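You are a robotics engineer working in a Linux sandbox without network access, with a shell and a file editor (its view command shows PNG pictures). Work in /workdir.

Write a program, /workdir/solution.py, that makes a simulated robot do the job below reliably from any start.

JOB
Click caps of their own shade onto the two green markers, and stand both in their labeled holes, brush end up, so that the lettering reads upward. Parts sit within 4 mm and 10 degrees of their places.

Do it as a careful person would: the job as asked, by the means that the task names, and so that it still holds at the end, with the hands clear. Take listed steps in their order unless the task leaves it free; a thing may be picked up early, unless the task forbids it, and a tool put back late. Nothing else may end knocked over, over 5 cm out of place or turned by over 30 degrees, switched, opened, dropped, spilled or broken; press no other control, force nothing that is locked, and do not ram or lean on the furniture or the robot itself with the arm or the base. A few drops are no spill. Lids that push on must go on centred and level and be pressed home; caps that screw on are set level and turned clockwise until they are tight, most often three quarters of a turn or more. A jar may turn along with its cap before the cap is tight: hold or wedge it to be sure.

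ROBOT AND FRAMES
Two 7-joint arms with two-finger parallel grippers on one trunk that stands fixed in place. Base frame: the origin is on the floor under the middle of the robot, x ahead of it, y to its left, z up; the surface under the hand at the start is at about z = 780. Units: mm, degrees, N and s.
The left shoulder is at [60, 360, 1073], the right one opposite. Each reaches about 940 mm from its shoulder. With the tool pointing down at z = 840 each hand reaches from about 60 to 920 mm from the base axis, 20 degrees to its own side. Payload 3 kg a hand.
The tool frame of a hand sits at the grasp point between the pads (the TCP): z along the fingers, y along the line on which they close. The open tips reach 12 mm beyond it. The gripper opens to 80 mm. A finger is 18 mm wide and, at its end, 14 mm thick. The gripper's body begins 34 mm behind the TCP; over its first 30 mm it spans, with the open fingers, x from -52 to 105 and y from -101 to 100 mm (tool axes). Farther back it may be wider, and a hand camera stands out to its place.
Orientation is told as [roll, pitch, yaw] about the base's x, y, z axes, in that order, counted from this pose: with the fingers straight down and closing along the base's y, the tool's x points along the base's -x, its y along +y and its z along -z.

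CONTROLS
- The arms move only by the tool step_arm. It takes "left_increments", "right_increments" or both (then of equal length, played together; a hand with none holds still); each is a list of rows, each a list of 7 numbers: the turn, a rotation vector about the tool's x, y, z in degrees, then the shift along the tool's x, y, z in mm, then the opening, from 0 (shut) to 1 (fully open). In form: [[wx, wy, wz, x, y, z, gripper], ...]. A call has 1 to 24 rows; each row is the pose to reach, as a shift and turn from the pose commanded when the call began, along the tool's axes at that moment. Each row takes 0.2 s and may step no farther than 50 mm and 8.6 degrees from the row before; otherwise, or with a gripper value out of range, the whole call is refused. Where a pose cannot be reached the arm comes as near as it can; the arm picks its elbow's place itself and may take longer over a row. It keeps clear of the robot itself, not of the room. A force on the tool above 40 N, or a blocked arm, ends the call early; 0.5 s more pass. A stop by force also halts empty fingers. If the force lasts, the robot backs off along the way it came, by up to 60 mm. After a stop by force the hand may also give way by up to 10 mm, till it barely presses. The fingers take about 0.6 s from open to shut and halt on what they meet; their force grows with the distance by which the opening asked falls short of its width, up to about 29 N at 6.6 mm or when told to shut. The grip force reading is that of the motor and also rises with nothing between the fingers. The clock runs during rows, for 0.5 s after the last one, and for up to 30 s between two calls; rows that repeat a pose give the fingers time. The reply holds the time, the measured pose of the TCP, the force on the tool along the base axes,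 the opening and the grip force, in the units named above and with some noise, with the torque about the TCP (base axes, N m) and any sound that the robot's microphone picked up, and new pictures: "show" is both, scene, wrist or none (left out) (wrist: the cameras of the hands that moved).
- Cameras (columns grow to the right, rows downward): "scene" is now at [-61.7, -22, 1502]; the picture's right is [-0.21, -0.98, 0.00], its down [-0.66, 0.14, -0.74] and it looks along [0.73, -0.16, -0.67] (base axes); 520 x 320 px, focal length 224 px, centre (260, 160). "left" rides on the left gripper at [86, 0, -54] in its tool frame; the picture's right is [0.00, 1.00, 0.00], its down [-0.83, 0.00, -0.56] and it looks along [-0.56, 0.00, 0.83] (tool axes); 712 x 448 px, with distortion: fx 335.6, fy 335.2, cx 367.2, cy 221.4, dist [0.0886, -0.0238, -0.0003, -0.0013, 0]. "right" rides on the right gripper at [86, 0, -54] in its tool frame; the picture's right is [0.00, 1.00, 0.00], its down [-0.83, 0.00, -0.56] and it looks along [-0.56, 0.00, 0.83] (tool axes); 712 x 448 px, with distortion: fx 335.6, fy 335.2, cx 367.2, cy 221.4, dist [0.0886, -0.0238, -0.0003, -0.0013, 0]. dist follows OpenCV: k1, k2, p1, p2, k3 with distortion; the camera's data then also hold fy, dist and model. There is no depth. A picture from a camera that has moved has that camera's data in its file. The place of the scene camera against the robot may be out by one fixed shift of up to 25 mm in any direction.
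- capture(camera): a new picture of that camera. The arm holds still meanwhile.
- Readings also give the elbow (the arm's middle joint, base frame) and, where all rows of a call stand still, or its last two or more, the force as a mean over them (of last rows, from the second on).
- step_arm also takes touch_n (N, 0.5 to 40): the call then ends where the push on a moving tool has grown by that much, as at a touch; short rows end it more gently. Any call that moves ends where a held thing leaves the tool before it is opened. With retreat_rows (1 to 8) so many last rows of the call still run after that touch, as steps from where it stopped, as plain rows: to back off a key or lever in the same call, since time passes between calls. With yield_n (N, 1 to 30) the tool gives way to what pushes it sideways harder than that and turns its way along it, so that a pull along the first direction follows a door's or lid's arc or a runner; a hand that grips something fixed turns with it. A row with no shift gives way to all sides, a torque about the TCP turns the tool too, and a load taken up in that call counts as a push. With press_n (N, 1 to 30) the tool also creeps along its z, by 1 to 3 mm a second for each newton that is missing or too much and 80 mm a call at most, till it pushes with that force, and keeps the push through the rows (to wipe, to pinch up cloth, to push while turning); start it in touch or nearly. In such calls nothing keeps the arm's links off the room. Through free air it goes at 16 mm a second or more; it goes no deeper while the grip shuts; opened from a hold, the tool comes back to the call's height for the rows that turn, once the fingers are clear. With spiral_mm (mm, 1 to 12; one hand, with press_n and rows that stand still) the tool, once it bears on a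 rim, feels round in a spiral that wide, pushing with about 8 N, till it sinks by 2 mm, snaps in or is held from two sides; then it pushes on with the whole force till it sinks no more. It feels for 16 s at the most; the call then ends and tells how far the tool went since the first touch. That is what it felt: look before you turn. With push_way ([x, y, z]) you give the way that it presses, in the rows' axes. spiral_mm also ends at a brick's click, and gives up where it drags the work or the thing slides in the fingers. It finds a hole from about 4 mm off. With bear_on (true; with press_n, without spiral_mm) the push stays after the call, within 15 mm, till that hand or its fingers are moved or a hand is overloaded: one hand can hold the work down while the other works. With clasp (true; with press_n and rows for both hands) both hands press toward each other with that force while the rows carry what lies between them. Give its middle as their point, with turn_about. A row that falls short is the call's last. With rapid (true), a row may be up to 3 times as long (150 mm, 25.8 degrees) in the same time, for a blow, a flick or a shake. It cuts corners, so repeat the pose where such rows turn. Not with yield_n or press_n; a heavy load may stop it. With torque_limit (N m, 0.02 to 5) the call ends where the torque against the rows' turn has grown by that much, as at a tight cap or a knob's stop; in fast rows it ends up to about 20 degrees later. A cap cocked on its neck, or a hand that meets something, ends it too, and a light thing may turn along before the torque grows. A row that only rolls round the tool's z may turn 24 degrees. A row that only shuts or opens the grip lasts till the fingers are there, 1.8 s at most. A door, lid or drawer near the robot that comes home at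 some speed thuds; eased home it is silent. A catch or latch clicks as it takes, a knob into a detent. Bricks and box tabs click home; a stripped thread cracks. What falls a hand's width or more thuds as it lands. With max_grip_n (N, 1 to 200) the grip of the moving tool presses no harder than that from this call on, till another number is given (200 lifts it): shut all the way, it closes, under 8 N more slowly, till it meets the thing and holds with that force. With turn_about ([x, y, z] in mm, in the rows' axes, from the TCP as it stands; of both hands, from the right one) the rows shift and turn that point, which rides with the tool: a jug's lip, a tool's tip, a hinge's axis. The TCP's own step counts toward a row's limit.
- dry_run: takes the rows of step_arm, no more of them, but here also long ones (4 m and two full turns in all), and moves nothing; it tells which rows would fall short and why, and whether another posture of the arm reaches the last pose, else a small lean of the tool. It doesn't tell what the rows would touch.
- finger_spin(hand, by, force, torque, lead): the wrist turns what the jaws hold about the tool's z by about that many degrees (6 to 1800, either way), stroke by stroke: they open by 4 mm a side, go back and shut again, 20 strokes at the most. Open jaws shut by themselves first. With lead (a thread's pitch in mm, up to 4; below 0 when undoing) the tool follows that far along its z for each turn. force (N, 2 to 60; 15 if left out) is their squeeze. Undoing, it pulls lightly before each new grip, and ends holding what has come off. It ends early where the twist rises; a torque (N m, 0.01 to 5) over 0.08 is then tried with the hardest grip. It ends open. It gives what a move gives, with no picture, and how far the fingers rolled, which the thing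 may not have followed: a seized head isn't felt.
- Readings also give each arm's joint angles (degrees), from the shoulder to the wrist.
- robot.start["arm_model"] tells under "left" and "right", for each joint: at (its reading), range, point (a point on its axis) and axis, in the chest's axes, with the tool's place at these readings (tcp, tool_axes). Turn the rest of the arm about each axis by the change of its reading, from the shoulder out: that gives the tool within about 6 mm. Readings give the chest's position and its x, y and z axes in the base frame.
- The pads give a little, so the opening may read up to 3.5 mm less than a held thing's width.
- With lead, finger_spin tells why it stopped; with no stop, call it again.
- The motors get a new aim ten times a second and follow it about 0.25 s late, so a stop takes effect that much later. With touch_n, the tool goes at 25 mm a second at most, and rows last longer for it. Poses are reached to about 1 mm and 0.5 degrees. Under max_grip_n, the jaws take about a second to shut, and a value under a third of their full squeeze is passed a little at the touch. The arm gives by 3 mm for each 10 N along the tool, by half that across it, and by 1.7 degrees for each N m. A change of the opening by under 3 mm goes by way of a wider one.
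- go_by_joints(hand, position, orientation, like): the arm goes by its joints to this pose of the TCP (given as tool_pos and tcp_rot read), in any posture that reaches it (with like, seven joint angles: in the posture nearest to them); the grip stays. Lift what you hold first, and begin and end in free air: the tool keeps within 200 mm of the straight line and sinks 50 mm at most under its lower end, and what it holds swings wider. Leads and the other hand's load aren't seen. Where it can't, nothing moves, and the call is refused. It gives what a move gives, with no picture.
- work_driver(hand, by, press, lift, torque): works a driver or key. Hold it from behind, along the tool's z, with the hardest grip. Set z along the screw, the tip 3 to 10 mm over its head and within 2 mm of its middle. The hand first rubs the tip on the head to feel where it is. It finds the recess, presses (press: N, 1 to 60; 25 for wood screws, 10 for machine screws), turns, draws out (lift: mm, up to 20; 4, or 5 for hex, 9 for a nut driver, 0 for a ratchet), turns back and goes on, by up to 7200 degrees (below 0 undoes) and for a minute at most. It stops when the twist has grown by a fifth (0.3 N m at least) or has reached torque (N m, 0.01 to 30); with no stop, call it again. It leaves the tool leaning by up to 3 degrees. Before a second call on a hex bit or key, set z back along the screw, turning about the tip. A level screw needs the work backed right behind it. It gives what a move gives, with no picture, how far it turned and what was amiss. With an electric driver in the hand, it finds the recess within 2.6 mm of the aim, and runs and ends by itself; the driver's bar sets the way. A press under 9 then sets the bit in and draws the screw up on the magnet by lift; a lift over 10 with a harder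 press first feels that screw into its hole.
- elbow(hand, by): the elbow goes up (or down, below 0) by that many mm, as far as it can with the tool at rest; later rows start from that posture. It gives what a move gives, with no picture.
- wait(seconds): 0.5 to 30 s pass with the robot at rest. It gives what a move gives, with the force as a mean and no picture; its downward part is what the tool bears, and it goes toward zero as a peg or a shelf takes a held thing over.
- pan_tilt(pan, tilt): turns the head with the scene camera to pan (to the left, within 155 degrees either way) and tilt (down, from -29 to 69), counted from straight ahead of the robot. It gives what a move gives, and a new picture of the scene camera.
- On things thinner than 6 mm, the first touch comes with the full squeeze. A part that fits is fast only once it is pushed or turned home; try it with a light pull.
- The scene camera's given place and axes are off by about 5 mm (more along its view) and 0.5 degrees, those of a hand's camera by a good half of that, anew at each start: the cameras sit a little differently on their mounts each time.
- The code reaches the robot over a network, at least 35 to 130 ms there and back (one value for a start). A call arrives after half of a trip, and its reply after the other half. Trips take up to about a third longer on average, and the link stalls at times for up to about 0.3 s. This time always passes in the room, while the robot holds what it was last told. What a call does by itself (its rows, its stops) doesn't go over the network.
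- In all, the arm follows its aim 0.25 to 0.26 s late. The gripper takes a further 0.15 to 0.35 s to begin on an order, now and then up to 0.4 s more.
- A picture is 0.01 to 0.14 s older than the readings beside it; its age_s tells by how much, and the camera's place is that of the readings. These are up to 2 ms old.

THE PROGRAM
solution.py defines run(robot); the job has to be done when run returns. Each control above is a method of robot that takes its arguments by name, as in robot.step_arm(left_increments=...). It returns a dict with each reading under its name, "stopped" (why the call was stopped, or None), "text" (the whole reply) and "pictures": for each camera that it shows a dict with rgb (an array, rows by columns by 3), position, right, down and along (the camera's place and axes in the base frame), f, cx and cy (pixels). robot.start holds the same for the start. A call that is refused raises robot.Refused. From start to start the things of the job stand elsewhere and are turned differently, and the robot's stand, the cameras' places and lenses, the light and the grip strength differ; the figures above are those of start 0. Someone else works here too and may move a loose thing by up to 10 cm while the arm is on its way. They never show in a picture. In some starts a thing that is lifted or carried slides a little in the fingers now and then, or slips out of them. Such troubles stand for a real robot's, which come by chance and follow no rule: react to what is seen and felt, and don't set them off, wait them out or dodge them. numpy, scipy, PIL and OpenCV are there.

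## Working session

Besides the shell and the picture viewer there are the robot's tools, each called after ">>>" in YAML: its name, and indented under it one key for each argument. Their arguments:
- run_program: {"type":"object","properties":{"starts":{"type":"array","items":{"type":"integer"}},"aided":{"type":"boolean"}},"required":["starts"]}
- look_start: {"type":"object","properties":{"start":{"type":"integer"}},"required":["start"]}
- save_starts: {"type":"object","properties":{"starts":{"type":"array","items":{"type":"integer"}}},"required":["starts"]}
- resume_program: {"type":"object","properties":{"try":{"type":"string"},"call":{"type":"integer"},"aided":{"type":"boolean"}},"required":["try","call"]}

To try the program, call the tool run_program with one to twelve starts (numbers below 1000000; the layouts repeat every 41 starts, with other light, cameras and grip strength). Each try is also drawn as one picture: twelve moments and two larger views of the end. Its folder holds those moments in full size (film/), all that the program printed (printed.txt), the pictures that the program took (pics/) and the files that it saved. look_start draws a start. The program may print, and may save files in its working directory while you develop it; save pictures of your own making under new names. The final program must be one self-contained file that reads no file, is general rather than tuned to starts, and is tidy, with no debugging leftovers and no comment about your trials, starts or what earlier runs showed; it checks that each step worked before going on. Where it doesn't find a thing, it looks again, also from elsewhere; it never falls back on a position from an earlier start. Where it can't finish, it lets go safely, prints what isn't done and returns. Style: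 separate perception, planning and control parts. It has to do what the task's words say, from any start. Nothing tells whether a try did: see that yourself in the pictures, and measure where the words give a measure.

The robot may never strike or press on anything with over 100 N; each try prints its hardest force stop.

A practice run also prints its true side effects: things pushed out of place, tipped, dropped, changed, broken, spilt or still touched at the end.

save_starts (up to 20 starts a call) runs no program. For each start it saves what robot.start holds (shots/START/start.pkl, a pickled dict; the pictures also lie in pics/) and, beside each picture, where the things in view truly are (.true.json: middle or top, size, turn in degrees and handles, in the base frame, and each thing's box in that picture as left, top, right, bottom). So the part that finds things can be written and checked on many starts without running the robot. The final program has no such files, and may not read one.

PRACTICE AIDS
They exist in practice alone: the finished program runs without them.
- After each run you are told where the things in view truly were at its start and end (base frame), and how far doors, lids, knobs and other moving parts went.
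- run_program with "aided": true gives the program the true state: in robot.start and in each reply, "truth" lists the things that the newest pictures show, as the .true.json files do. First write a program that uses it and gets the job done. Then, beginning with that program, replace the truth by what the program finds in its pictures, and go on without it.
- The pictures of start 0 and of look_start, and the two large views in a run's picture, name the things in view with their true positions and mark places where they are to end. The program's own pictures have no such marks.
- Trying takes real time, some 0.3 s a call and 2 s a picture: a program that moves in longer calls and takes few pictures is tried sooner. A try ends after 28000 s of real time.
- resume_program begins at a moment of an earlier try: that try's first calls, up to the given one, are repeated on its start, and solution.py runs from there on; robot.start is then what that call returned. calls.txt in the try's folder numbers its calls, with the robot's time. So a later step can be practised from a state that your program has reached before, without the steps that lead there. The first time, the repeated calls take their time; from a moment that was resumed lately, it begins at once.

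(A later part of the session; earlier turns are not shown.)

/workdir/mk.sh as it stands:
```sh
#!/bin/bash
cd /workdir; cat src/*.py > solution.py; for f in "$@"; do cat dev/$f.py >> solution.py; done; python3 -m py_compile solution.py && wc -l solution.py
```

```bash
cd /workdir && cat src/c1_arm.py src/c2_plan.py
```

```text
# ---------------------------------------------------------------- planning: the arms

LIMB_RADIUS = 75.0


class Arm:
    """Kinematics of one arm, worked out for many postures at once."""

    SEEDS = [(0, 10, 10, 120, roll, 70, twist) for roll in (0, 90) for twist in (-150, -45, 60)]
    STRAIGHT = 32.0  # the elbow's angle, short of which the arm loses its reach outward

    def __init__(self, start, hand):
        model = start["arm_model"][hand]
        chest = pose(start["chest position"], np.array(start["chest axes"]).T)
        self.side = SIDE[hand]
        self.zero = np.array(model["at"])
        self.low, self.high = np.array(model["range"]).T
        self.low[3] = self.STRAIGHT
        self.points = carry(chest, model["point"])
        self.axes = unit(np.array(model["axis"]) @ chest[:3, :3].T)
        self.tool = chest @ pose(model["tcp"], np.array(model["tool_axes"]).T)

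    def forward(self, joints):
        """The tool's pose, and each joint's axis and a point on it."""
        R, t = np.tile(np.eye(3), (len(joints), 1, 1)), np.zeros((len(joints), 3))
        axes, points = [], []
        for axis, point, angle in zip(self.axes, self.points, np.radians(joints - self.zero).T[..., None, None]):
            axes.append(R @ axis)
            points.append(R @ point + t)
            K = np.cross(np.eye(3), axis)
            R = R @ (np.eye(3) + np.sin(angle) * K + (1 - np.cos(angle)) * K @ K)
            t = points[-1] - R @ point
        T = np.tile(np.eye(4), (len(joints), 1, 1))
        T[:, :3, :3], T[:, :3, 3] = R, t
        return T @ self.tool, np.stack(axes, 1), np.stack(points, 1)

    def limbs(self, joints):
        """For each posture, the centres of a chain of balls that covers the arm from the shoulder to the wrist."""
        points = self.forward(joints)[2]
        return np.concatenate([np.linspace(points[:, a], points[:, b], 8, axis=1) for a, b in ((1, 3), (3, 5))], 1)

    def solve(self, goals, joints, rounds):
        """Postures for goal poses, sought from the given ones, and their strain: infinite if out of reach."""
        middle, half = (self.high + self.low) / 2, (self.high - self.low) / 2
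        for k in range(rounds):
            T, axes, points = self.forward(joints)
            error = np.c_[(goals - T)[:, :3, 3] / 300, np.cross(T[:, :3, :3], goals[:, :3, :3], axis=1).sum(2) / 2]
            J = np.concatenate([np.cross(axes, T[:, None, :3, 3] - points) / 300, axes], 2)
            ease = (-0.3 * ((joints - middle) / half) ** 3 * (k < rounds - 4))[:, None]
            push = np.linalg.solve(J.transpose(0, 2, 1) @ J + 1e-3 * np.eye(6), (error - (ease @ J)[:, 0])[..., None])
            step = ease[:, 0] + (J @ push)[..., 0]
            step *= 0.4 / np.maximum(np.abs(step).max(1, keepdims=True), 0.4)
            joints = np.clip(joints + np.degrees(step), self.low + 3, self.high - 3)
        T, _, points = self.forward(joints)
        elbow, wrist = points[:, 3], points[:, 4]
        miss = np.abs((goals - T)[:, :3] * [100, 100, 100, 1]).max((1, 2))
        strain = (10 * (ramp(np.minimum(joints - self.low, self.high - joints), 30, 0) ** 2).sum(1)
                  + 10 * ramp(elbow[:, 2], TABLE_Z + 330, TABLE_Z + 200) + 10 * ramp(self.side * elbow[:, 1], 250, 100)
                  + 5 * ramp(wrist[:, 2], TABLE_Z + 160, TABLE_Z + 80))
        possible = (miss < 1.5) & (wrist[:, 2] > TABLE_Z + 80) & (elbow[:, 2] > TABLE_Z + 200)
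        return joints, np.where(possible, strain, np.inf)

    def follow(self, paths, now):
        """For each path of tool poses, the best posture to begin it in and what it costs from the posture now."""
        seeds = np.vstack([now, self.SEEDS])
        goals = np.repeat(np.array(paths), len(seeds), axis=0)
        first, strain = self.solve(goals[:, 0], np.tile(seeds, (len(paths), 1)), 30)
        joints, live = first.copy(), np.isfinite(strain)
        for k in range(1, goals.shape[1]):
            if live.any():
                joints[live], more = self.solve(goals[live, k], joints[live], 10)
                strain[live] = np.maximum(strain[live], more)
                live = np.isfinite(strain)
        cost = (strain + np.abs(first - now).sum(1) / 150).reshape(len(paths), -1)
        best = cost.argmin(1) + len(seeds) * np.arange(len(paths))
        return first[best], cost.min(1)


# ---------------------------------------------------------------- planning: paths for the hands

SAFE_Z = TABLE_Z + 130  # a hand that travels stays above this
FINGERTIPS = np.array([[x, y, 12] for x in (-9, 9) for y in (-1, 1)], float)
HOVER = 75.0
TOPPLING = 38.0
STANDING_GRIP = 32.0, 30.0  # from the marker's middle toward the brush end; the tool's lean that way
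READY = NIB_END + 10 - BARREL_HALF  # a cap this far from its seat is clear of the nib
WITHDRAWN = 62.0  # and this far, it is quite free of the marker
ABOVE_HOLE = HOLE_DEPTH + 25  # a marker this far above its place is clear of the stand


class Setback(Exception):
    """A step did not work out; the job goes on from what is then seen."""


@dataclass
class Plan:
    """A path of tool poses, the posture to begin it in, and what else was chosen with it."""
    hand: str
    path: list
    joints: np.ndarray
    cost: float
    choice: object = None


def seat(end, away=0.0):
    """The pose of a cap on one end of a marker, in the marker's frame."""
    return shift(end * (BARREL_HALF + CAP_HALF + away)) @ turn(z=90 + 90 * end)


def slanted(slant, azimuth):
    """The direction that is slant degrees from straight down, toward an azimuth."""
    return (turn(z=azimuth) @ turn(y=-slant))[:3, :3] @ -UP


def heading(vector):
    return np.degrees(np.arctan2(vector[1], vector[0]))


class Planner:
    """Chooses poses and routes that the arms reach and that keep clear of what is known."""

    def __init__(self, start, body, world):
        self.arms = {hand: Arm(start, hand) for hand in HANDS}
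        self.body, self.world = body, world
        self.random = np.random.default_rng(0)

    def points(self, hand, opening=None):
        """Points on a hand and its load, in the tool frame."""
        points = hand_solid(round(self.body.width(hand) if opening is None else opening)).points
        load = self.body.load[hand]
        return points if load is None else np.vstack([points, carry(load.grip, load.solid.points)])

    def clearance(self, points, but=None):
        """The least distance from points to the resting parts."""
        return min([FAR] + [part.solid.distance(part.pose, points) for part in self.world.resting if part is not but])

    def elbow_room(self, hand, points, limbs=None):
        """The least distance from points of one hand, and from its arm if given, to the other arm and its load."""
        other = OTHER[hand]
        their_limbs = self.arms[other].limbs(self.body.joints(other)[None])[0]
        load, tool = self.body.load[other], self.body.tool(other)
        rooms = [hand_solid(round(self.body.width(other))).distance(tool, points),
                 cdist(points, their_limbs).min() - LIMB_RADIUS]
        if load:
            rooms.append(load.solid.distance(load.pose, points))
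        if limbs is not None:
            rooms += [cdist(limbs, their_limbs).min() - 2 * LIMB_RADIUS,
                      cdist(limbs, carry(tool, self.points(other))).min() - LIMB_RADIUS]
        return min(rooms)

    def is_in_the_way(self, plan):
        """Whether the other arm is too near to where a plan begins."""
        limbs = self.arms[plan.hand].limbs(plan.joints[None])[0]
        return self.elbow_room(plan.hand, carry(plan.path[0], self.points(plan.hand)), limbs) < FAR

    def raised(self, hand, T, opening=None):
        lowest = carry(T, self.points(hand, opening))[:, 2].min()
        return shift(z=max(SAFE_Z - lowest, 0)) @ T

    def best(self, hand, options):
        """The cheapest of the options (cost, path, choice) that the arm can follow, or None."""
        options, plans = sorted(options, key=lambda option: option[0]), []
        while options and not any(plan.cost < options[0][0] + 3 for plan in plans):
            batch, options = options[:16], options[16:]
            joints, strains = self.arms[hand].follow([path for _, path, _ in batch], self.body.joints(hand))
            plans += [Plan(hand, path, first, cost + strain, choice)
                      for (cost, path, choice), first, strain in zip(batch, joints, strains) if np.isfinite(strain)]
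        return min(plans, key=lambda plan: plan.cost, default=None)

    def route(self, hand, goal, passed_over=0):
        """Postures to go through, by the joints, to a goal posture. The first few clear routes may be passed over."""
        arm, now = self.arms[hand], self.body.joints(hand)
        ends = np.array([now, goal])
        high, strain = arm.solve(shift(z=100) @ arm.forward(ends)[0], ends, 15)
        first, last = ([q] if np.isfinite(s) else [] for q, s in zip(high, strain))
        hub = [self.rest(hand, height=320).joints]
        detours = [first + [np.clip(ends.mean(0) + aside, arm.low + 10, arm.high - 10)] + last
                   for aside in self.random.normal(0, 20, (30, 7))]
        routes = ([now, *stops, goal] for stops in ([], first, last, first + last, hub, first + hub + last, *detours))
        for stops in itertools.islice((stops for stops in routes if self.is_clear(hand, stops)), passed_over, None):
            return np.vstack([np.linspace(a, b, 2 + int(np.abs(a - b).max() / 130))[1:]
                              for a, b in zip(stops, stops[1:])])
        raise Setback(f"no clear route for the {hand} hand")

    def is_clear(self, hand, stops):
        postures = np.vstack([np.linspace(a, b, 3 + int(np.abs(a - b).max() / 8)) for a, b in zip(stops, stops[1:])])
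        points, margins = self.points(hand), []
        for T, limbs in zip(self.arms[hand].forward(postures)[0], self.arms[hand].limbs(postures)):
            at = carry(T, points)
            margins.append([at[:, 2].min() - SAFE_Z + 15, limbs[:, 2].min() - SAFE_Z - 50, self.clearance(at) - 30,
                            self.elbow_room(hand, at, limbs) - 40])
        margins = np.array(margins)
        return np.all(margins > np.minimum(margins[[0, -1]].min(0), 0) - 5)

    def rest(self, hand, height=220.0):
        """Where a hand waits: over the table, on its own side."""
        x = self.body.tool(hand)[0, 3] if self.world.front is None else self.world.front[0] - 10
        T = pose((x, SIDE[hand] * 420, TABLE_Z + height), TOOL_DOWN)
        return self.best(hand, [(0, [T], None)])

    def viewpoint(self, hand, target, distance, slant, azimuth, rolls=range(0, 360, 30)):
        """A pose from which the hand's camera looks at a target, about in the wished direction."""
        options, points = [], self.points(hand)
        around = target + np.array([[x, y, 0] for x in (-12, 12) for y in (-12, 12)])
        stands = [stand for stand in self.world.of("stand") if np.linalg.norm((target - stand.position)[:2]) > 25]
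        wish = frame((0, 0, 0), turn(z=azimuth - 90)[:3, 0], slanted(slant, azimuth))
        for (a, b), roll in itertools.product(((0, 0), (15, 0), (-15, 0), (0, 15), (0, -15)), rolls):
            camera = shift(*target) @ wish @ turn(a, b) @ turn(z=roll) @ shift(z=-distance) @ turn(x=-6)
            T = camera @ inverse(self.body.mount[hand])
            at = carry(T, points)
            if at[:, 2].min() > TABLE_Z + 50 and self.clearance(at) > 20 and self.elbow_room(hand, at) > 40:
                hidden = sum(stand.solid.hides(stand.pose, camera[:3, 3], around).mean() for stand in stands)
                options.append((3 * (a != b) + 3 * (1 + T[2, 2]) + 20 * hidden, [self.raised(hand, T), T], None))
        return self.best(hand, options)

    def grasp(self, hand, part, to_stand=False, shunned=()):
        """A way to pick up a resting part; the choice is how far the fingers open."""
        options = []
        for cost, T in self.grips(part, to_stand):
            for opening in (32, 24, 18):
                if not part.upright:
                    tips = carry(T, FINGERTIPS * [1, opening / 2 + 14, 1])
                    T = shift(z=part.position[2] - BARREL_RADIUS + 1.2 - tips[:, 2].min()) @ T
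                at = carry(T, hand_solid(opening).points)
                room = self.clearance(at, part)
                failures = sum(gap(T, bad)[0] < 8 and opening >= wide for bad, wide in shunned)
                if room > -1 and at[:, 2].min() > TABLE_Z - 3:
                    above = shift(z=HOVER) @ T
                    options.append((cost + (32 - opening) / 5 + 20 * ramp(room, 8, 0) ** 2 + 15 * failures,
                                    [self.raised(hand, above, opening), above, T], opening))
                if room > 8 and not failures:
                    break
        return self.best(hand, options)

    @staticmethod
    def grips(part, to_stand):
        """Tool poses that put the pads on two flat sides of a part, each with what speaks against it."""
        if part.upright:
            for roll, tilt in itertools.product((0, 90, 180, 270), (0, 12, -12)):
                side = (part.pose @ turn(x=roll))[:3, 1] * [1, 1, 0]
                yield abs(tilt) / 3, frame(part.position + (CAP_HALF - 8) * UP, side, -UP) @ turn(y=tilt)
            return
        axis = unit(part.pose[:3, 0] * [1, 1, 0])
        if to_stand:
            offset, tilt = STANDING_GRIP
            ways = [(0, -1, offset, tilt, 0), (3, -1, offset - 8, tilt, 0), (3, -1, offset, tilt - 7, 0)]
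        else:
            # A cap's mouth is best kept toward the camera; a marker's only open end, away from it and near the fingers.
            better, middle, spread = (1, 0, 4) if part.kind == "cap" else (sum(part.capped), -18 * sum(part.capped), 6)
            ways = [(6 * (way == -better) + 2 * (aside != 0) + abs(tilt) / 6 + abs(lean), way, middle + aside, tilt, lean)
                    for way in (1, -1) for aside in (0, -spread, spread) for tilt in (0, -12, 12, 22, 32)
                    for lean in ((0, -9, 9) if aside == 0 else (0,))]
        for cost, way, offset, tilt, lean in ways:
            yield cost, frame(part.position + offset * axis, way * axis, -UP) @ turn(x=lean) @ turn(y=tilt) @ shift(z=-6)

    def meeting(self, holder, end):
        """Paths on which one hand holds a marker still and the other puts its cap on one end.

        The second's choice is the cap's pose on the marker, with the showings that go before.
        """
        capper = OTHER[holder]
        marker, cap = self.body.load[holder], self.body.load[capper]
        options = []
        for roll in (0, 90, 180, 270):
            seated = seat(end) @ turn(x=roll)
            home, ready = (marker.grip @ seated @ shift(-away) @ inverse(cap.grip) for away in (0, READY))
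            hub = ready @ shift(z=-70)
            room = min(hand_solid(14).distance(np.eye(4), carry(T, hand_solid(26).points))
                       for T in (hub, ready, home, home @ shift(z=-60)))
            showings = room > 8 and self.showings(holder, end, hub)
            if not showings:
                continue
            steps = [np.eye(4), hub, *(T for _, T in showings), ready, home]
            for place in self.meeting_places():
                T = place @ inverse(marker.grip @ seated)
                tools = {holder: T, capper: T @ home}
                if all(SIDE[hand] * tool[1, 2] < 0.3 and tool[2, 2] < 0.4 for hand, tool in tools.items()):
                    lift = max(self.raised(capper if k else holder, T @ step)[2, 3] - (T @ step)[2, 3]
                               for k, step in enumerate(steps))
                    looks_up = max((tool @ self.body.mount[hand])[2, 2] for hand, tool in tools.items())
                    points_ahead = max(tool[0, 2] for tool in tools.values())
                    cost = (10 * ramp(room, 25, 8) + 4 * ramp(looks_up, 0, 0.8) + 10 * ramp(points_ahead, 0.5, 1)
                            + lift / 40)
                    options.append((cost, [shift(z=lift) @ T @ step for step in steps], (seated, showings)))
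        if not options:
            return None
        costs, paths, seats = zip(*options)
        held, holding = self.arms[holder].follow([path[:1] for path in paths], self.body.joints(holder))
        moved, moving = self.arms[capper].follow([path[1:] for path in paths], self.body.joints(capper))
        costs = holding + moving + costs
        k = costs.argmin()
        if np.isfinite(costs[k]):
            return (Plan(holder, paths[k][:1], held[k], costs[k]),
                    Plan(capper, paths[k][1:], moved[k], costs[k], seats[k]))

    def showings(self, holder, end, hub):
        """Poses of the capping hand, in the holding hand's frame, from which each hand's camera sees the
        other's load from the right and from the left; each with that camera. All lie straight from a hub.
        """
        body, capper, found = self.body, OTHER[holder], []
        moving = self.points(capper)
        fixed = [(hand_solid(14), np.eye(4)), (body.load[holder].solid, body.load[holder].grip)]
        for camera, side in itertools.product((capper, holder), (-1, 1)):
            part, own, options = body.load[OTHER[camera]], body.load[camera], []
            points = carry(part.grip, part.solid.points[::3])
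            middle = carry(part.grip, [25 * end * (part.kind == "marker"), 0, 0])
            for bearing, rise, depth in itertools.product((0.4, 0.7), (-0.35, 0, 0.35), (90, 120, 150, 180)):
                target = carry(body.mount[camera], depth * np.array([side * bearing, rise, 1]))
                R = hub[:3, :3] if camera == holder else hub[:3, :3].T
                shown = pose(target - R @ middle, R)
                view = copy.copy(body.lens[camera])
                view.camera = body.mount[camera]
                view.screens = [(hand_solid(13), np.eye(4)), (own.solid, own.grip), (hand_solid(13), shown)]
                aside = abs(unit(target - view.camera[:3, 3]) @ R[:, 1])
                merit = view.shows(carry(shown, points)).mean() * aside * view.scale(target)
                options.append((merit, shown if camera == holder else inverse(shown)))
            for merit, T in sorted(options, key=lambda option: -option[0]):
                if merit > 0.15 and all(solid.distance(where, carry(between(hub, T, share), moving)) > 12
                                        for share in np.linspace(1, 0.15, 6) for solid, where in fixed):
                    found.append((camera, T))
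                    break
            else:
                return None
        return found

    def meeting_places(self):
        """Poses of a cap, over the table between the arms, at which the hands may meet."""
        middle = shift(max(self.world.front[0] + 30, 450), 0, TABLE_Z + 180)
        return [middle @ turn(y=pitch) @ turn(x=roll) for pitch in range(0, 360, 45) for roll in range(0, 360, 30)]

    def laying(self, hand, clutter, stander):
        """A path that sets the hand's load on bare table, where the standing hand can take it up again.

        A cap that is held on end is set down leaning, so that it tips onto its side.
        The choice is the load as it is let go.
        """
        part, (points, foreign) = self.body.load[hand], clutter
        rest, height = min((turn(x=roll) for roll in (0, 90, 180, 270)), key=lambda R: (part.grip @ R.T)[2, 2]), CAP_RADIUS
        if abs(part.grip[2, 0]) > 0.7 and part.kind == "cap":
            rest = turn(y=TOPPLING) @ pose(rotation=TOOL_DOWN @ part.grip[:3, :3])
            height = -carry(rest, part.solid.points)[:, 2].min()
        own, length = self.points(hand, 26), part.solid.points[:, 0].max()
        options = []
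        for x, y, angle in itertools.product((35, 0, -35), range(-260, 1, 35), (0, 90, 180, 270)):
            spot = shift(*(self.world.front + [x, y, height])) @ turn(z=angle)
            under = np.all(np.abs(carry(inverse(spot), points)[:, :2]) < (length + 15, 30), 1)
            T = spot @ rest @ inverse(part.grip)
            room = self.clearance(carry(spot @ rest, part.solid.points))
            if room > 25 and self.clearance(carry(T, own)) > 10:
                cost = 60 * foreign[under].mean() + 10 * ramp(room, FAR, 25) + np.hypot(x, y + 110) / 50
                options.append((cost, [self.raised(hand, T), T], Part(part.kind, spot @ rest, part.capped)))
        if part.kind == "marker" and options:
            options = sorted(options, key=lambda option: option[0])[:32]
            again = [next(self.grips(lying, True))[1] for _, _, lying in options]
            costs = self.arms[stander].follow([[T] for T in again], self.body.joints(stander))[1]
            costs += [20 * ramp(self.clearance(carry(T, hand_solid(32).points)), 8, 0) for T in again]
            options = [(cost + min(more, 30), path, lying) for (cost, path, lying), more in zip(options, costs)]
        return self.best(hand, options)

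    def standing(self, hand):
        """A path that brings a marker over its hole, brush end up, lowers it in and draws back.

        The choice is the marker's pose in the hole.
        """
        marker = self.body.load[hand]
        middle = self.world.hole(marker.shade) @ shift(z=CAPPED_HALF - HOLE_DEPTH)
        options = []
        for roll in (0, 90, 180, 270):
            stood = middle @ turn(z=roll) @ turn(y=-90)
            T = stood @ inverse(marker.grip)
            above = shift(z=ABOVE_HOLE) @ T
            path = [self.raised(hand, above), above, T, T @ shift(z=-55)]
            room = min(self.clearance(carry(P, hand_solid(24).points)) for P in path)
            if room > 1 and T[2, 2] < -0.3 and T[2, 3] > middle[2, 3] + 12:
                options.append((10 * ramp(room, 10, 0), path, stood))
        return self.best(hand, options)

    def watching(self, hand):
        """A pose from which a hand's camera sees the other hand's marker from the side, and the stand below it."""
        holding = self.body.tool(OTHER[hand])
        across = holding[:3, 1] * np.sign(holding[:3, 1] @ (holding[:3, 3] - self.arms[hand].points[0]))
        azimuth = heading(across - 0.6 * unit(holding[:3, 2] * [1, 1, 0]))
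        target = self.body.load[OTHER[hand]].position - 50 * UP
        return self.viewpoint(hand, target, 260, 56, azimuth)
```

```bash
cd /workdir && cat src/d1_body.py src/d2_job.py dev/hook.py
```

```text
# ---------------------------------------------------------------- control: hands and cameras

FULL_OPENING = 80.0
HELD_WIDTHS = 10.0, 15.0


class Body:
    """The robot's two hands: what they read, see, hold and do."""

    def __init__(self, robot, world):
        self.robot, self.world = robot, world
        self.state = dict(robot.start)
        self.opening = {hand: self.width(hand) for hand in HANDS}
        self.load = dict.fromkeys(HANDS)
        self.aim = {hand: self.tool(hand) for hand in HANDS}  # the poses last commanded
        self.mount, self.gain, self.lens = {}, {}, {}

    def tool(self, hand):
        return tool_pose(self.state[f"{hand}_tool_pos"], self.state[f"{hand}_tcp_rot"])

    def joints(self, hand):
        return np.array(self.state[f"{hand}_joint angles"], float)

    def width(self, hand):
        return min(self.state[f"{hand}_grip_width"], FULL_OPENING)

    def mutual_force(self, hand):
        """The force on a hand from the other, when the two touch nothing else."""
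        return np.subtract(self.state[f"{hand}_contact_force"], self.state[f"{OTHER[hand]}_contact_force"]) / 2

    def call(self, control, **arguments):
        """Runs a control and follows the loads; a load that has left its fingers is a setback."""
        reply = getattr(self.robot, control)(**arguments)
        self.state.update(reply)
        lost = [hand for hand in HANDS if self.load[hand] and self.width(hand) < HELD_WIDTHS[0]]
        for hand, part in self.load.items():
            if max(gap(self.aim[hand], self.tool(hand))) > 8 or "measured one" in (reply["stopped"] or ""):
                self.aim[hand] = self.tool(hand)
            if part:
                part.pose = self.tool(hand) @ part.grip
        for hand in lost:
            self.world.forget(self.unload(hand))
            self.open(hand, 32)
        if lost:
            raise Setback(f"something slipped out of the {lost[0]} hand")
        return reply

    def unload(self, hand):
        part, self.load[hand] = self.load[hand], None
        part.grip = None
        return part

    def calibrate(self, hand):
        """Finds where the hand's camera truly sits, from a picture of the open fingers."""
        picture = self.robot.start["pictures"].get(hand)
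        for _ in range(3):
            if picture is not None and self.width(hand) > 70:
                self.mount[hand], self.gain[hand], share = calibrate(picture, self.tool(hand),
                                                                     self.state[f"{hand}_grip_width"])
                if share > 0.6:
                    break
            self.move(hand, self.aim[hand] @ turn(z=20))
            self.open(hand, FULL_OPENING)
            picture = self.call("capture", camera=hand)["pictures"][hand]
        self.lens[hand] = self.view(hand, picture)
        return self.lens[hand]

    def view(self, hand, picture):
        view = View(picture, self.tool(hand) @ self.mount[hand], self.gain[hand])
        view.screens = [(hand_solid(round(self.width(h))), self.tool(h)) for h in HANDS]
        return view

    def capture(self, hand):
        return self.view(hand, self.call("capture", camera=hand)["pictures"][hand])

    def look(self, hand):
        """A new view from a hand's camera, in which what is behind the loads doesn't count."""
        return self.capture(hand).behind(filter(None, self.load.values()))

    def rows(self, hand, rows, **options):
        grip = self.opening[hand] / FULL_OPENING
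        return self.call("step_arm", **{f"{hand}_increments": [[*map(float, row), grip] for row in rows]}, **options)

    def open(self, hand, opening):
        self.opening[hand] = opening
        self.rows(hand, np.zeros((3, 6)))

    def slide(self, hand, goal, step=30.0, **options):
        """Moves straight toward a pose, step mm a row; returns whether something stopped the hand."""
        while True:
            start = self.aim[hand]
            D = inverse(start) @ goal
            way = np.r_[rotation_vector(D[:3, :3]), D[:3, 3]]
            count = int(max(np.linalg.norm(way[:3]) / 7, np.linalg.norm(way[3:]) / step)) + 1
            shares = np.minimum(np.arange(1, count + 3) / count, 1)[:24]
            self.aim[hand] = between(start, goal, shares[-1])
            stopped = self.rows(hand, shares[:, None] * way, **options)["stopped"]
            if stopped and "row's line" in stopped:
                gone = carry(inverse(start), self.tool(hand)[:3, 3])
                self.aim[hand] = between(start, goal, np.clip(gone @ way[3:] / (way[3:] @ way[3:] + 1e-9), 0, 1))
            if stopped or shares[-1] == 1 or "out of reach" in self.state["text"]:
                return bool(stopped)

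    def move(self, hand, goal, step=30.0):
        """Moves through free air to a pose, and makes sure of it."""
        if max(gap(self.aim[hand], goal)) > 0.01 and self.slide(hand, goal, step):
            raise Setback(f"the {hand} hand was stopped: {self.state['stopped']}")
        if max(gap(self.tool(hand), goal)) > 8:
            raise Setback(f"the {hand} hand fell short")

    def swing(self, hand, T, joints):
        """Goes by the joints to a pose; returns whether the robot found a way."""
        before, self.aim[hand] = self.aim[hand], T
        try:
            reply = self.call("go_by_joints", hand=hand, position=T[:3, 3].tolist(),
                              orientation=tool_angles(T).tolist(), like=joints.tolist())
        except self.robot.Refused:
            self.aim[hand] = before
            return False
        if reply["stopped"]:
            raise Setback(f"the {hand} arm was stopped: {reply['stopped']}")
        return True


# ---------------------------------------------------------------- control: the job

MAX_STEPS = 80
SURVEY = [(620, 150), (620, -200), (800, 100), (780, -200), (450, 100), (450, -200),
          (640, 380), (640, -420), (700, 0), (540, 0), (820, 300), (350, 300), (350, -400)]
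SURVEY_LOOKS = [(15, 0), (20, 180), (28, 90), (28, -90), (5, 0), (32, 0)]  # slant and azimuth, one for each round
HANDOVER = 18.0  # what it costs to pass a marker from hand to hand by way of the table
FIRMEST_PUSH = 15.0
LATCHED = 2.5  # a cap that bears this pull has clicked home
SURE = 0.5  # evidence enough for which way round a part lies


class Job:
    """Takes one step at a time, each chosen from the state of the table and the hands."""

    def __init__(self, robot):
        self.world = World()
        self.body = Body(robot, self.world)
        self.plan = Planner(robot.start, self.body, self.world)
        self.shunned = []  # grasps that met something or caught nothing
        self.shades = list(SHADES)  # of the markers that can still be worked on

    # ---- the course of the job

    def run(self):
        for view in [self.body.calibrate(hand) for hand in HANDS]:
            self.world.absorb(view)
        for _ in range(MAX_STEPS):
            if not set(self.undone()) & set(self.shades):
                break
            try:
                self.survey() if self.world.missing(self.shades) else self.step()
            except (Setback, self.body.robot.Refused) as setback:
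                print("Setback:", setback)
        self.finish()

    def undone(self):
        return [shade for shade in SHADES if not any(marker.stood for marker in self.world.of("marker", shade))]

    @property
    def stander(self):
        return "left" if self.world.stand.position[1] > 0 else "right"

    def holder(self, part):
        return next((hand for hand in HANDS if self.body.load[hand] is part), None)

    def step(self):
        markers = [marker for marker in self.world.of("marker") if not marker.stood and marker.shade in self.shades]
        marker = min(markers, key=lambda m: (not m.open_ends, m.grip is None, len(m.open_ends), self.nearness(m)))
        for hand, load in self.body.load.items():
            needed = load is marker or load and load.kind == "cap" and marker.open_ends and load.shade == marker.shade
            if load and not needed:
                return self.lay_down(hand)
        if marker.open_ends:
            return self.work_on_caps(marker)
        hand = self.holder(marker)
        if hand is None:
            self.inspect_stand(self.stander)
            return self.pick(self.stander, marker, to_stand=True)
        plan = hand == self.stander and self.plan.standing(hand)
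        return self.stand_up(plan) if plan else self.lay_down(hand)

    def nearness(self, marker):
        """The hole far from the standing hand is filled first, so that it needn't reach past a marker."""
        return SIDE[self.stander] * self.world.hole(marker.shade)[1, 3]

    def work_on_caps(self, marker):
        """Gets the marker into one hand and a cap of its shade into the other, then joins them."""
        holder = self.holder(marker)
        if holder and self.body.load[OTHER[holder]]:
            return self.click(holder)
        caps = self.world.of("cap", marker.shade)
        caps = [cap for cap in caps if cap.grip is not None] or caps
        handy = not holder and np.linalg.norm(marker.position - self.world.front - [0, -130, 0]) < 150
        direct = {hand: self.ease(hand, marker) for hand in HANDS}
        detour = np.inf if handy else HANDOVER
        options = []
        for hand, capper in OTHER.items():
            cap = max(caps, key=lambda cap: SIDE[capper] * cap.position[1])
            options.append((min(direct[hand], detour) + self.ease(capper, cap), hand, cap))
        cost, hand, cap = min(options)
        if not np.isfinite(cost):
            raise Setback(f"a {marker.shade} green cap or its marker is out of reach")
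        if direct[hand] > detour:
            return self.bring_near(marker)
        return self.pick(OTHER[hand], cap) if holder else self.pick(hand, marker)

    def ease(self, hand, part):
        """What it costs to have a part in a hand."""
        if self.holder(part):
            return 0 if self.holder(part) == hand else np.inf
        plan = self.plan.grasp(hand, part, shunned=self.shunned)
        return plan.cost if plan else np.inf

    def bring_near(self, part):
        """Moves a part to where both hands reach it."""
        hand = min(HANDS, key=lambda h: self.ease(h, part))
        if self.body.load[hand] is None:
            self.pick(hand, part)
        self.lay_down(hand)

    def finish(self):
        """Lets go of whatever is still held, takes the hands away and tells what isn't done."""
        for hand in HANDS:
            for action in (self.lay_down, self.lay_down, self.rest):
                try:
                    if self.body.load[hand] or action == self.rest:
                        action(hand)
                except Setback as setback:
                    print("Setback:", setback)
        for shade in self.undone():
            print(f"Not done: the {shade} green marker does not stand capped in its hole.")

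    # ---- getting about

    def travel(self, plan):
        """Takes a hand up, and over to the first pose of a plan."""
        hand, arm = plan.hand, self.plan.arms[plan.hand]
        if max(gap(self.body.tool(hand), plan.path[0])) < 5:
            return
        self.body.move(hand, self.plan.raised(hand, self.body.aim[hand]))
        for refusals in range(4):
            route = self.plan.route(hand, plan.joints, 2 * refusals)
            if all(self.body.swing(hand, T, joints) for T, joints in zip(arm.forward(route)[0], route)):
                return
        raise Setback(f"the {hand} arm finds no way")

    def rest(self, hand):
        self.travel(self.plan.rest(hand))

    def look_at(self, hand, target, distance, slant, azimuth, **options):
        """A view of a target, or None if the hand can't get there. The other hand makes way."""
        self.rest(OTHER[hand])
        plan = self.plan.viewpoint(hand, target, distance, slant, azimuth, **options)
        if plan:
            self.travel(plan)
            self.body.move(hand, plan.path[1])
            return self.body.look(hand)

    # ---- looking

    def survey(self):
        """Looks over the table, first where things went missing, till all that is needed is found.

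        A marker whose parts aren't seen from any side is given up.
        """
        world = self.world
        for (slant, azimuth), spot in itertools.product(SURVEY_LOOKS, [hint[:2] for hint in world.hints[:-3:-1]] + SURVEY):
            rolls = range(0, 360, 30) if azimuth else (150, 180, 210)
            for hand in sorted(HANDS, key=lambda h: 250 * bool(self.body.load[h]) - SIDE[h] * spot[1]):
                view = self.look_at(hand, (*spot, TABLE_Z), 270, slant, azimuth, rolls=rolls)
                if view:
                    world.absorb(view)
                    break
            if not world.missing(self.shades):
                return world.hints.clear()
        print("Not found:", ", ".join(world.missing(self.shades)))
        self.shades = [shade for shade in self.shades if not world.missing([shade])]

    def inspect(self, hand, part):
        """Looks closely at a resting part, from two sides at least, till its pose and its way round are sure."""
        distance, views = 150 if part.kind == "cap" else 180, []
        for slant, turned in ((18, 0), (25, 180), (42, 0), (35, 90), (35, -90), (18, 0), (50, 180)):
            was, outward = part.pose, part.position - self.plan.arms[hand].points[0]
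            faces = [(was @ turn(x=roll))[:3, 1] for roll in range(0, 360, 90)]
            face = max(faces, key=lambda normal: normal[:2] @ unit(outward[:2]) - 2 * abs(normal[2]))
            view = self.look_at(hand, part.position, distance, 33 if part.upright else slant, heading(face) + turned)
            if view is None:
                continue
            views.append(view.behind(self.world.of("stand")))
            seen, placed = part in self.world.absorb(view), False
            if part not in self.world.parts:
                raise Setback(f"the {part.kind} is no longer where it was")
            if len(views) > 1:
                T, score = fit_askew(part, (part.pose, was), views[-2:])
                placed = score > GOOD_FIT[part.kind] and T[2, 3] > TABLE_Z + 3
                if placed:
                    part.revise(T)
            if seen or placed:
                part.lean += (read_grooves if part.kind == "cap" else read_lettering)(part, view)
                if part.lean < 0:
                    part.flip()
            if placed and part.lean > SURE:
                return
        self.world.forget(part)
        raise Setback(f"can't make out the {part.kind}")

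    def inspect_stand(self, hand):
        stand = self.world.stand
        for slant, azimuth in ((10, 0), (25, 60), (25, -60)):
            view = self.look_at(hand, stand.position, 230, slant, azimuth)
            if view and stand in self.world.absorb(view):
                return
        if stand in self.world.parts:
            self.world.forget(stand)
        raise Setback("the stand is no longer where it was")

    # ---- picking up and laying down

    def pick(self, hand, part, to_stand=False):
        """Picks up a resting part, unless a close look shows that it isn't what was expected."""
        body, expected = self.body, (part.shade, len(part.capped))
        self.inspect(hand, part)
        if (part.shade, len(part.capped)) != expected:
            raise Setback(f"from near, the {part.kind} looks different")
        plan = self.plan.grasp(hand, part, to_stand, self.shunned)
        if plan is None:
            if not to_stand:
                raise Setback(f"the {hand} hand can't reach the {part.kind}")
            return self.bring_near(part)
        self.travel(plan)
        body.opening[hand] = plan.choice
        body.move(hand, plan.path[1])
        was = part.pose
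        fit_resting(part, body.look(hand), (5, 3, 2, 1, 0.8))
        if part.score < 0.2 or gap(was, part.pose)[0] > 8:
            part.pose, part.sharpness = was, 0.0
            raise Setback(f"the {part.kind} has moved")
        T = part.pose @ inverse(was) @ plan.path[2]
        body.move(hand, shift(z=28) @ T, 12)
        self.lower(hand, T, 0)
        T = body.tool(hand)
        body.open(hand, 0)
        if not HELD_WIDTHS[0] < body.width(hand) < HELD_WIDTHS[1]:
            self.shunned.append((T, plan.choice))
            body.open(hand, plan.choice)
            raise Setback(f"the fingers missed the {part.kind}")
        part.grip, body.load[hand] = squared(inverse(T) @ part.pose), part
        body.move(hand, plan.path[1])

    def lower(self, hand, T, beyond):
        """Lowers a hand toward a pose, and up to some mm beyond, till it touches; then eases off.

        Returns how far above the pose it touched, or None.
        """
        body = self.body
        if body.slide(hand, shift(z=6) @ T, 2.5, touch_n=3) or body.slide(hand, shift(z=-beyond) @ T, 0.8, touch_n=3):
            height = body.tool(hand)[2, 3] - T[2, 3]
            body.slide(hand, shift(z=1.2) @ body.aim[hand])
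            return height

    def lay_down(self, hand):
        """Lays a load on bare table before the stand."""
        body, part = self.body, self.body.load[hand]
        middle = self.world.front + [0, -90, 0]
        view = self.look_at(hand, middle + [0, 110 * SIDE[hand], 0], 300, 15, 0, rolls=(150, 180, 210))
        plan = view and self.plan.laying(hand, clutter_map(view, middle), self.stander)
        if not plan:
            raise Setback("no bare place in reach")
        self.travel(plan)
        T = plan.path[1]
        body.move(hand, shift(z=30) @ T)
        if self.lower(hand, T, 8) is None:
            raise Setback("the table was not felt where it should be")
        body.unload(hand)
        part.pose, part.sharpness = plan.choice.pose, 0.0
        body.open(hand, 26)
        body.move(hand, shift(z=HOVER) @ T)

    # ---- clicking a cap on

    def click(self, holder):
        body, capper = self.body, OTHER[holder]
        marker, cap = body.load[holder], body.load[capper]
        end = min(marker.open_ends, key=lambda end: end in cap.misfits)
        plans = self.plan.meeting(holder, end)
        if plans is None or cap.misses >= 3:
            held_upright, cap.misses, cap.lean = abs(cap.grip[2, 0]) > 0.7, 0, 0.0
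            self.lay_down(capper)
            if not held_upright:
                self.lay_down(holder)
            raise Setback("the cap needs a new grip")
        still, moving = plans
        if self.plan.is_in_the_way(still):
            self.rest(capper)
        self.travel(still)
        body.move(holder, still.path[0])
        self.travel(moving)
        seated, showings = moving.choice
        self.measure_loads(holder, moving.path[0], showings)
        home = marker.pose @ seated @ inverse(cap.grip)
        axis = (home @ cap.grip)[:3, 0]
        body.move(capper, shift(*-READY * axis) @ home, 12)
        self.push(capper, home, axis)
        hold = self.pull(capper, axis)
        if hold < LATCHED:
            cap.misses += 1
            if hold < -LATCHED:
                cap.misfits.add(end)
            body.move(capper, shift(*-WITHDRAWN * axis) @ home, 4)
            body.move(capper, moving.path[0])
            raise Setback("the cap does not stay on this end")
        self.world.parts.remove(body.unload(capper))
        marker.capped.add(end)
        body.open(capper, 26)
        body.move(capper, body.aim[capper] @ shift(z=-70))
        self.rest(capper)

    def measure_loads(self, holder, hub, showings):
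        """Finds how the marker and the cap sit in the fingers, each from two sides."""
        body, capper = self.body, OTHER[holder]
        views = {hand: [] for hand in HANDS}
        for camera, T in showings:
            body.move(capper, body.aim[holder] @ T)
            view = body.capture(camera)
            for hand in HANDS:
                views[hand].append(view.behind([body.load[OTHER[hand]]]).relative_to(body.tool(hand)))
            body.move(capper, hub)
        for hand, part in body.load.items():
            grip, score = fit_held(part, views[hand])
            if score > 0.25:
                part.grip, part.pose = grip, body.tool(hand) @ grip

    def push(self, hand, home, axis):
        """Feels a cap onto the marker, giving way to the sides, till it clicks or goes no farther."""
        body, aside = self.body, np.zeros(3)
        if body.slide(hand, shift(*(BARREL_HALF - NECK_END) * axis) @ home, 2, touch_n=4):
            return
        for depth in np.arange(BARREL_HALF - NECK_END + 3, 12, 1.5):
            body.slide(hand, shift(*(depth * axis + aside)) @ home)
            force = body.mutual_force(hand)
            if "snap" in body.state["text"] or -force @ axis > FIRMEST_PUSH:
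                return
            across = force - force @ axis * axis
            aside += 0.2 * across * (np.linalg.norm(across) > 1)

    def pull(self, hand, axis):
        """Tries a cap with a light pull; returns the force that holds it on, below 0 if it is pushed off."""
        body = self.body
        hold = body.mutual_force(hand) @ axis
        for _ in range(7):
            body.slide(hand, shift(*min(hold / 3, -1) * axis) @ body.aim[hand])
            hold = body.mutual_force(hand) @ axis
            if hold >= LATCHED:
                body.slide(hand, shift(*axis) @ body.aim[hand])
                break
        return hold

    # ---- standing a marker in its hole

    def stand_up(self, plan):
        body, hand = self.body, plan.hand
        watcher, marker = OTHER[hand], body.load[hand]
        self.rest(watcher)
        self.travel(plan)
        if body.slide(hand, plan.path[1], 5, touch_n=3):
            body.move(hand, plan.path[0])
            self.lay_down(hand)
            raise Setback("the marker has slid in the fingers")
        watching = self.plan.watching(watcher)
        if watching is None:
            raise Setback("no place to watch from")
        self.travel(watching)
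        body.move(watcher, watching.path[1])
        view = body.capture(watcher).behind(part for part in self.world.parts if part.stood)
        self.check_stand(view.behind([marker]), hand)
        grip, score = fit_held(marker, [v.relative_to(body.tool(hand)) for v in (view, body.capture(hand))])
        if score > 0.25:
            marker.grip = grip
        T = plan.choice @ inverse(marker.grip)
        body.move(hand, shift(z=ABOVE_HOLE - 10) @ T, 4)
        height = self.lower(hand, T, 20)
        if height is None or height > HOLE_DEPTH / 2:
            body.move(hand, shift(z=ABOVE_HOLE) @ T)
            self.inspect_stand(watcher)
            raise Setback("the marker did not go down its hole")
        body.unload(hand)
        marker.stood = True
        body.open(hand, 24)
        body.move(hand, body.aim[hand] @ shift(z=-55))
        if fit_resting(copy.copy(marker), body.look(watcher)).score < 0.2:
            self.world.forget(marker)
            raise Setback("the marker does not stand in its hole")
        self.rest(watcher)
        self.rest(hand)

    def check_stand(self, view, hand):
        """Makes sure that the stand is still where it was measured."""
        stand = self.world.stand
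        seen = fit_resting(copy.copy(stand), view, (4, 2, 1, 0.8))
        if seen.score < 0.3 or gap(seen.pose, stand.pose)[0] > 4:
            stand.sharpness = 0.0
            self.inspect_stand(OTHER[hand])
            raise Setback("the stand has moved")


def squared(grip):
    """A part's pose in the tool frame once the closing pads have centred it and turned it flat."""
    x = grip[:3, 0] * [1, 0, 1]
    sides = [grip[:3, 1], grip[:3, 2], -grip[:3, 1], -grip[:3, 2]]
    k = int(np.argmax([side[1] for side in sides]))
    return frame(grip[:3, 3] * [1, 0, 1], x, np.cross(x, [0, 1, 0])) @ turn(x=-90 * k)


def run(robot):
    Job(robot).run()


# ---- dev hooks
import pickle, time, traceback
_log = open("log.txt", "w"); _n = [0]; _t0 = time.time(); _job = [None]
np.set_printoptions(precision=1, suppress=True, linewidth=200)
def L(*a):
    print(f"[{_job[0].body.state['clock']:.0f}s #{_n[0]}]", *a, file=_log); _log.flush()
def D(p):
    if not isinstance(p, Part): return p if isinstance(p, (str, bool, int, float)) else type(p).__name__
    s = f"<{p.shade} {p.kind} {p.position} h{heading(p.pose[:3,0]):.0f} up{p.pose[2,0]:.2f} c{sorted(p.capped)} s{p.score:.2f} l{p.lean:.2f}"
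    if p.grip is not None: s += f" grip{p.grip[:3,3]} a{np.degrees(np.arctan2(p.grip[2,0],p.grip[0,0])):.1f} b{np.degrees(p.grip[1,0]):.1f}"
    return s + ">"
def _wrap(cls, name, after=None):
    f = getattr(cls, name)
    def g(self, *a, **k):
        if after is None: L(name, *[D(x) for x in a])
        try: r = f(self, *a, **k)
        except Setback as e:
            if not getattr(e, "logged", 0): e.logged = 1; L("!! SETBACK in", name, e)
            raise
        if after: after(self, r, *a, **k)
        return r
    setattr(cls, name, g)
for _m in "pick lay_down click stand_up inspect_stand bring_near finish".split(): _wrap(Job, _m)
_wrap(Job, "survey", lambda *a: 0); _wrap(Job, "step", lambda *a: 0)
_wrap(Job, "inspect", lambda s, r, h, p: L("  inspected", D(p)))
_wrap(Job, "pick", lambda s, r, h, p, **k: L("  picked", D(p), s.body.width(h)))
_wrap(Job, "pull", lambda s, r, *a: L("  pull", round(r, 1)))
_wrap(Job, "measure_loads", lambda s, r, *a: L("  measured", *[D(p) for p in s.body.load.values()]))
_wrap(World, "absorb", lambda s, r, v: L("  absorb", v.tag, *[D(p) for p in r], "missing", s.missing(SHADES)))
MAX_STEPS = 45
_call = Body.call
def call(self, control, **k):
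    _n[0] += 1
    try: r = _call(self, control, **k)
    except self.robot.Refused as e:
        _n[0] -= 0; L("   refused", control, e); raise
    finally:
        st = self.state
        extra = [l for l in st["text"].split("\n") if not l.startswith(("clock", "left_", "right_", "chest", "head ", "pictures", "stopped", "taken", "stops so far", "left joints", "right joints"))]
        h = k.get("hand") or k.get("camera") or ("left" if "left_increments" in k else "right")
        if st["stopped"] or extra or "touch_n" in k: L("    ", control, h, st[h + "_tool_pos"], "F", st[h + "_contact_force"], "w", st[h + "_grip_width"], st["stopped"], extra)
    if control == "go_by_joints":
        d = np.abs(self.joints(h) - k["like"]).max()
        if d > 20: L("     posture differs", h, self.joints(h), np.array(k["like"]))
    return r
Body.call = call
_view = Body.view
def view(self, hand, picture):
    v = _view(self, hand, picture)
    import inspect as _i
    who = [f.function for f in _i.stack()[1:5] if f.function not in ("g", "look", "capture", "look_at", "<listcomp>")][0]
    v.tag = f"v{_n[0]:03d}_{hand}_{who}"
    pic = {k: x for k, x in picture.items() if k != "rgb"}; pic["png"] = cv2.imencode(".png", np.asarray(picture["rgb"], np.uint8))[1]
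    pickle.dump(dict(pic=pic, camera=v.camera, gain=self.gain[hand], tools={h: self.tool(h) for h in HANDS}, widths={h: self.width(h) for h in HANDS},
                     truth=self.state.get("truth"), parts=[dict(vars(p), holder=_job[0].holder(p)) for p in self.world.parts]), open(v.tag + ".pkl", "wb"))
    return v
Body.view = view
_fh = fit_held
def fit_held(part, views):
    g, s = _fh(part, views); q = copy.copy(part); q.grip = g; q.score = s; L("   fit_held", D(part), "->", D(q)); return g, s
def run(robot):
    _job[0] = Job(robot)
    try: _job[0].run()
    except Exception: L(traceback.format_exc()); raise
    finally: L("END real", round(time.time() - _t0), "cpu", round(time.process_time()), "undone", _job[0].undone())
_slide = Body.slide
VERBOSE = [False]
def slide(self, hand, goal, step=30.0, **o):
    r = _slide(self, hand, goal, step, **o); T = self.tool(hand)
    if VERBOSE[0] or o: L("      slide", hand, "err", (T - goal)[:3, 3], rotation_vector(T[:3, :3] @ goal[:3, :3].T), "other", self.tool(OTHER[hand])[:3, 3], self.mutual_force(hand))
    return r
Body.slide = slide
_push = Job.push
def push(self, hand, home, axis):
    F = []; f = Body.mutual_force
    def mf(b, h):
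        r = f(b, h); F.append(f"{r @ axis:.0f}/{np.linalg.norm(r - r @ axis * axis):.0f}"); return r
    Body.mutual_force = mf
    try: _push(self, hand, home, axis)
    finally: Body.mutual_force = f; L("  pushed", *F)
Job.push = push
```

```bash
cd /workdir && ./mk.sh hook
```

```text
1847 solution.py
```

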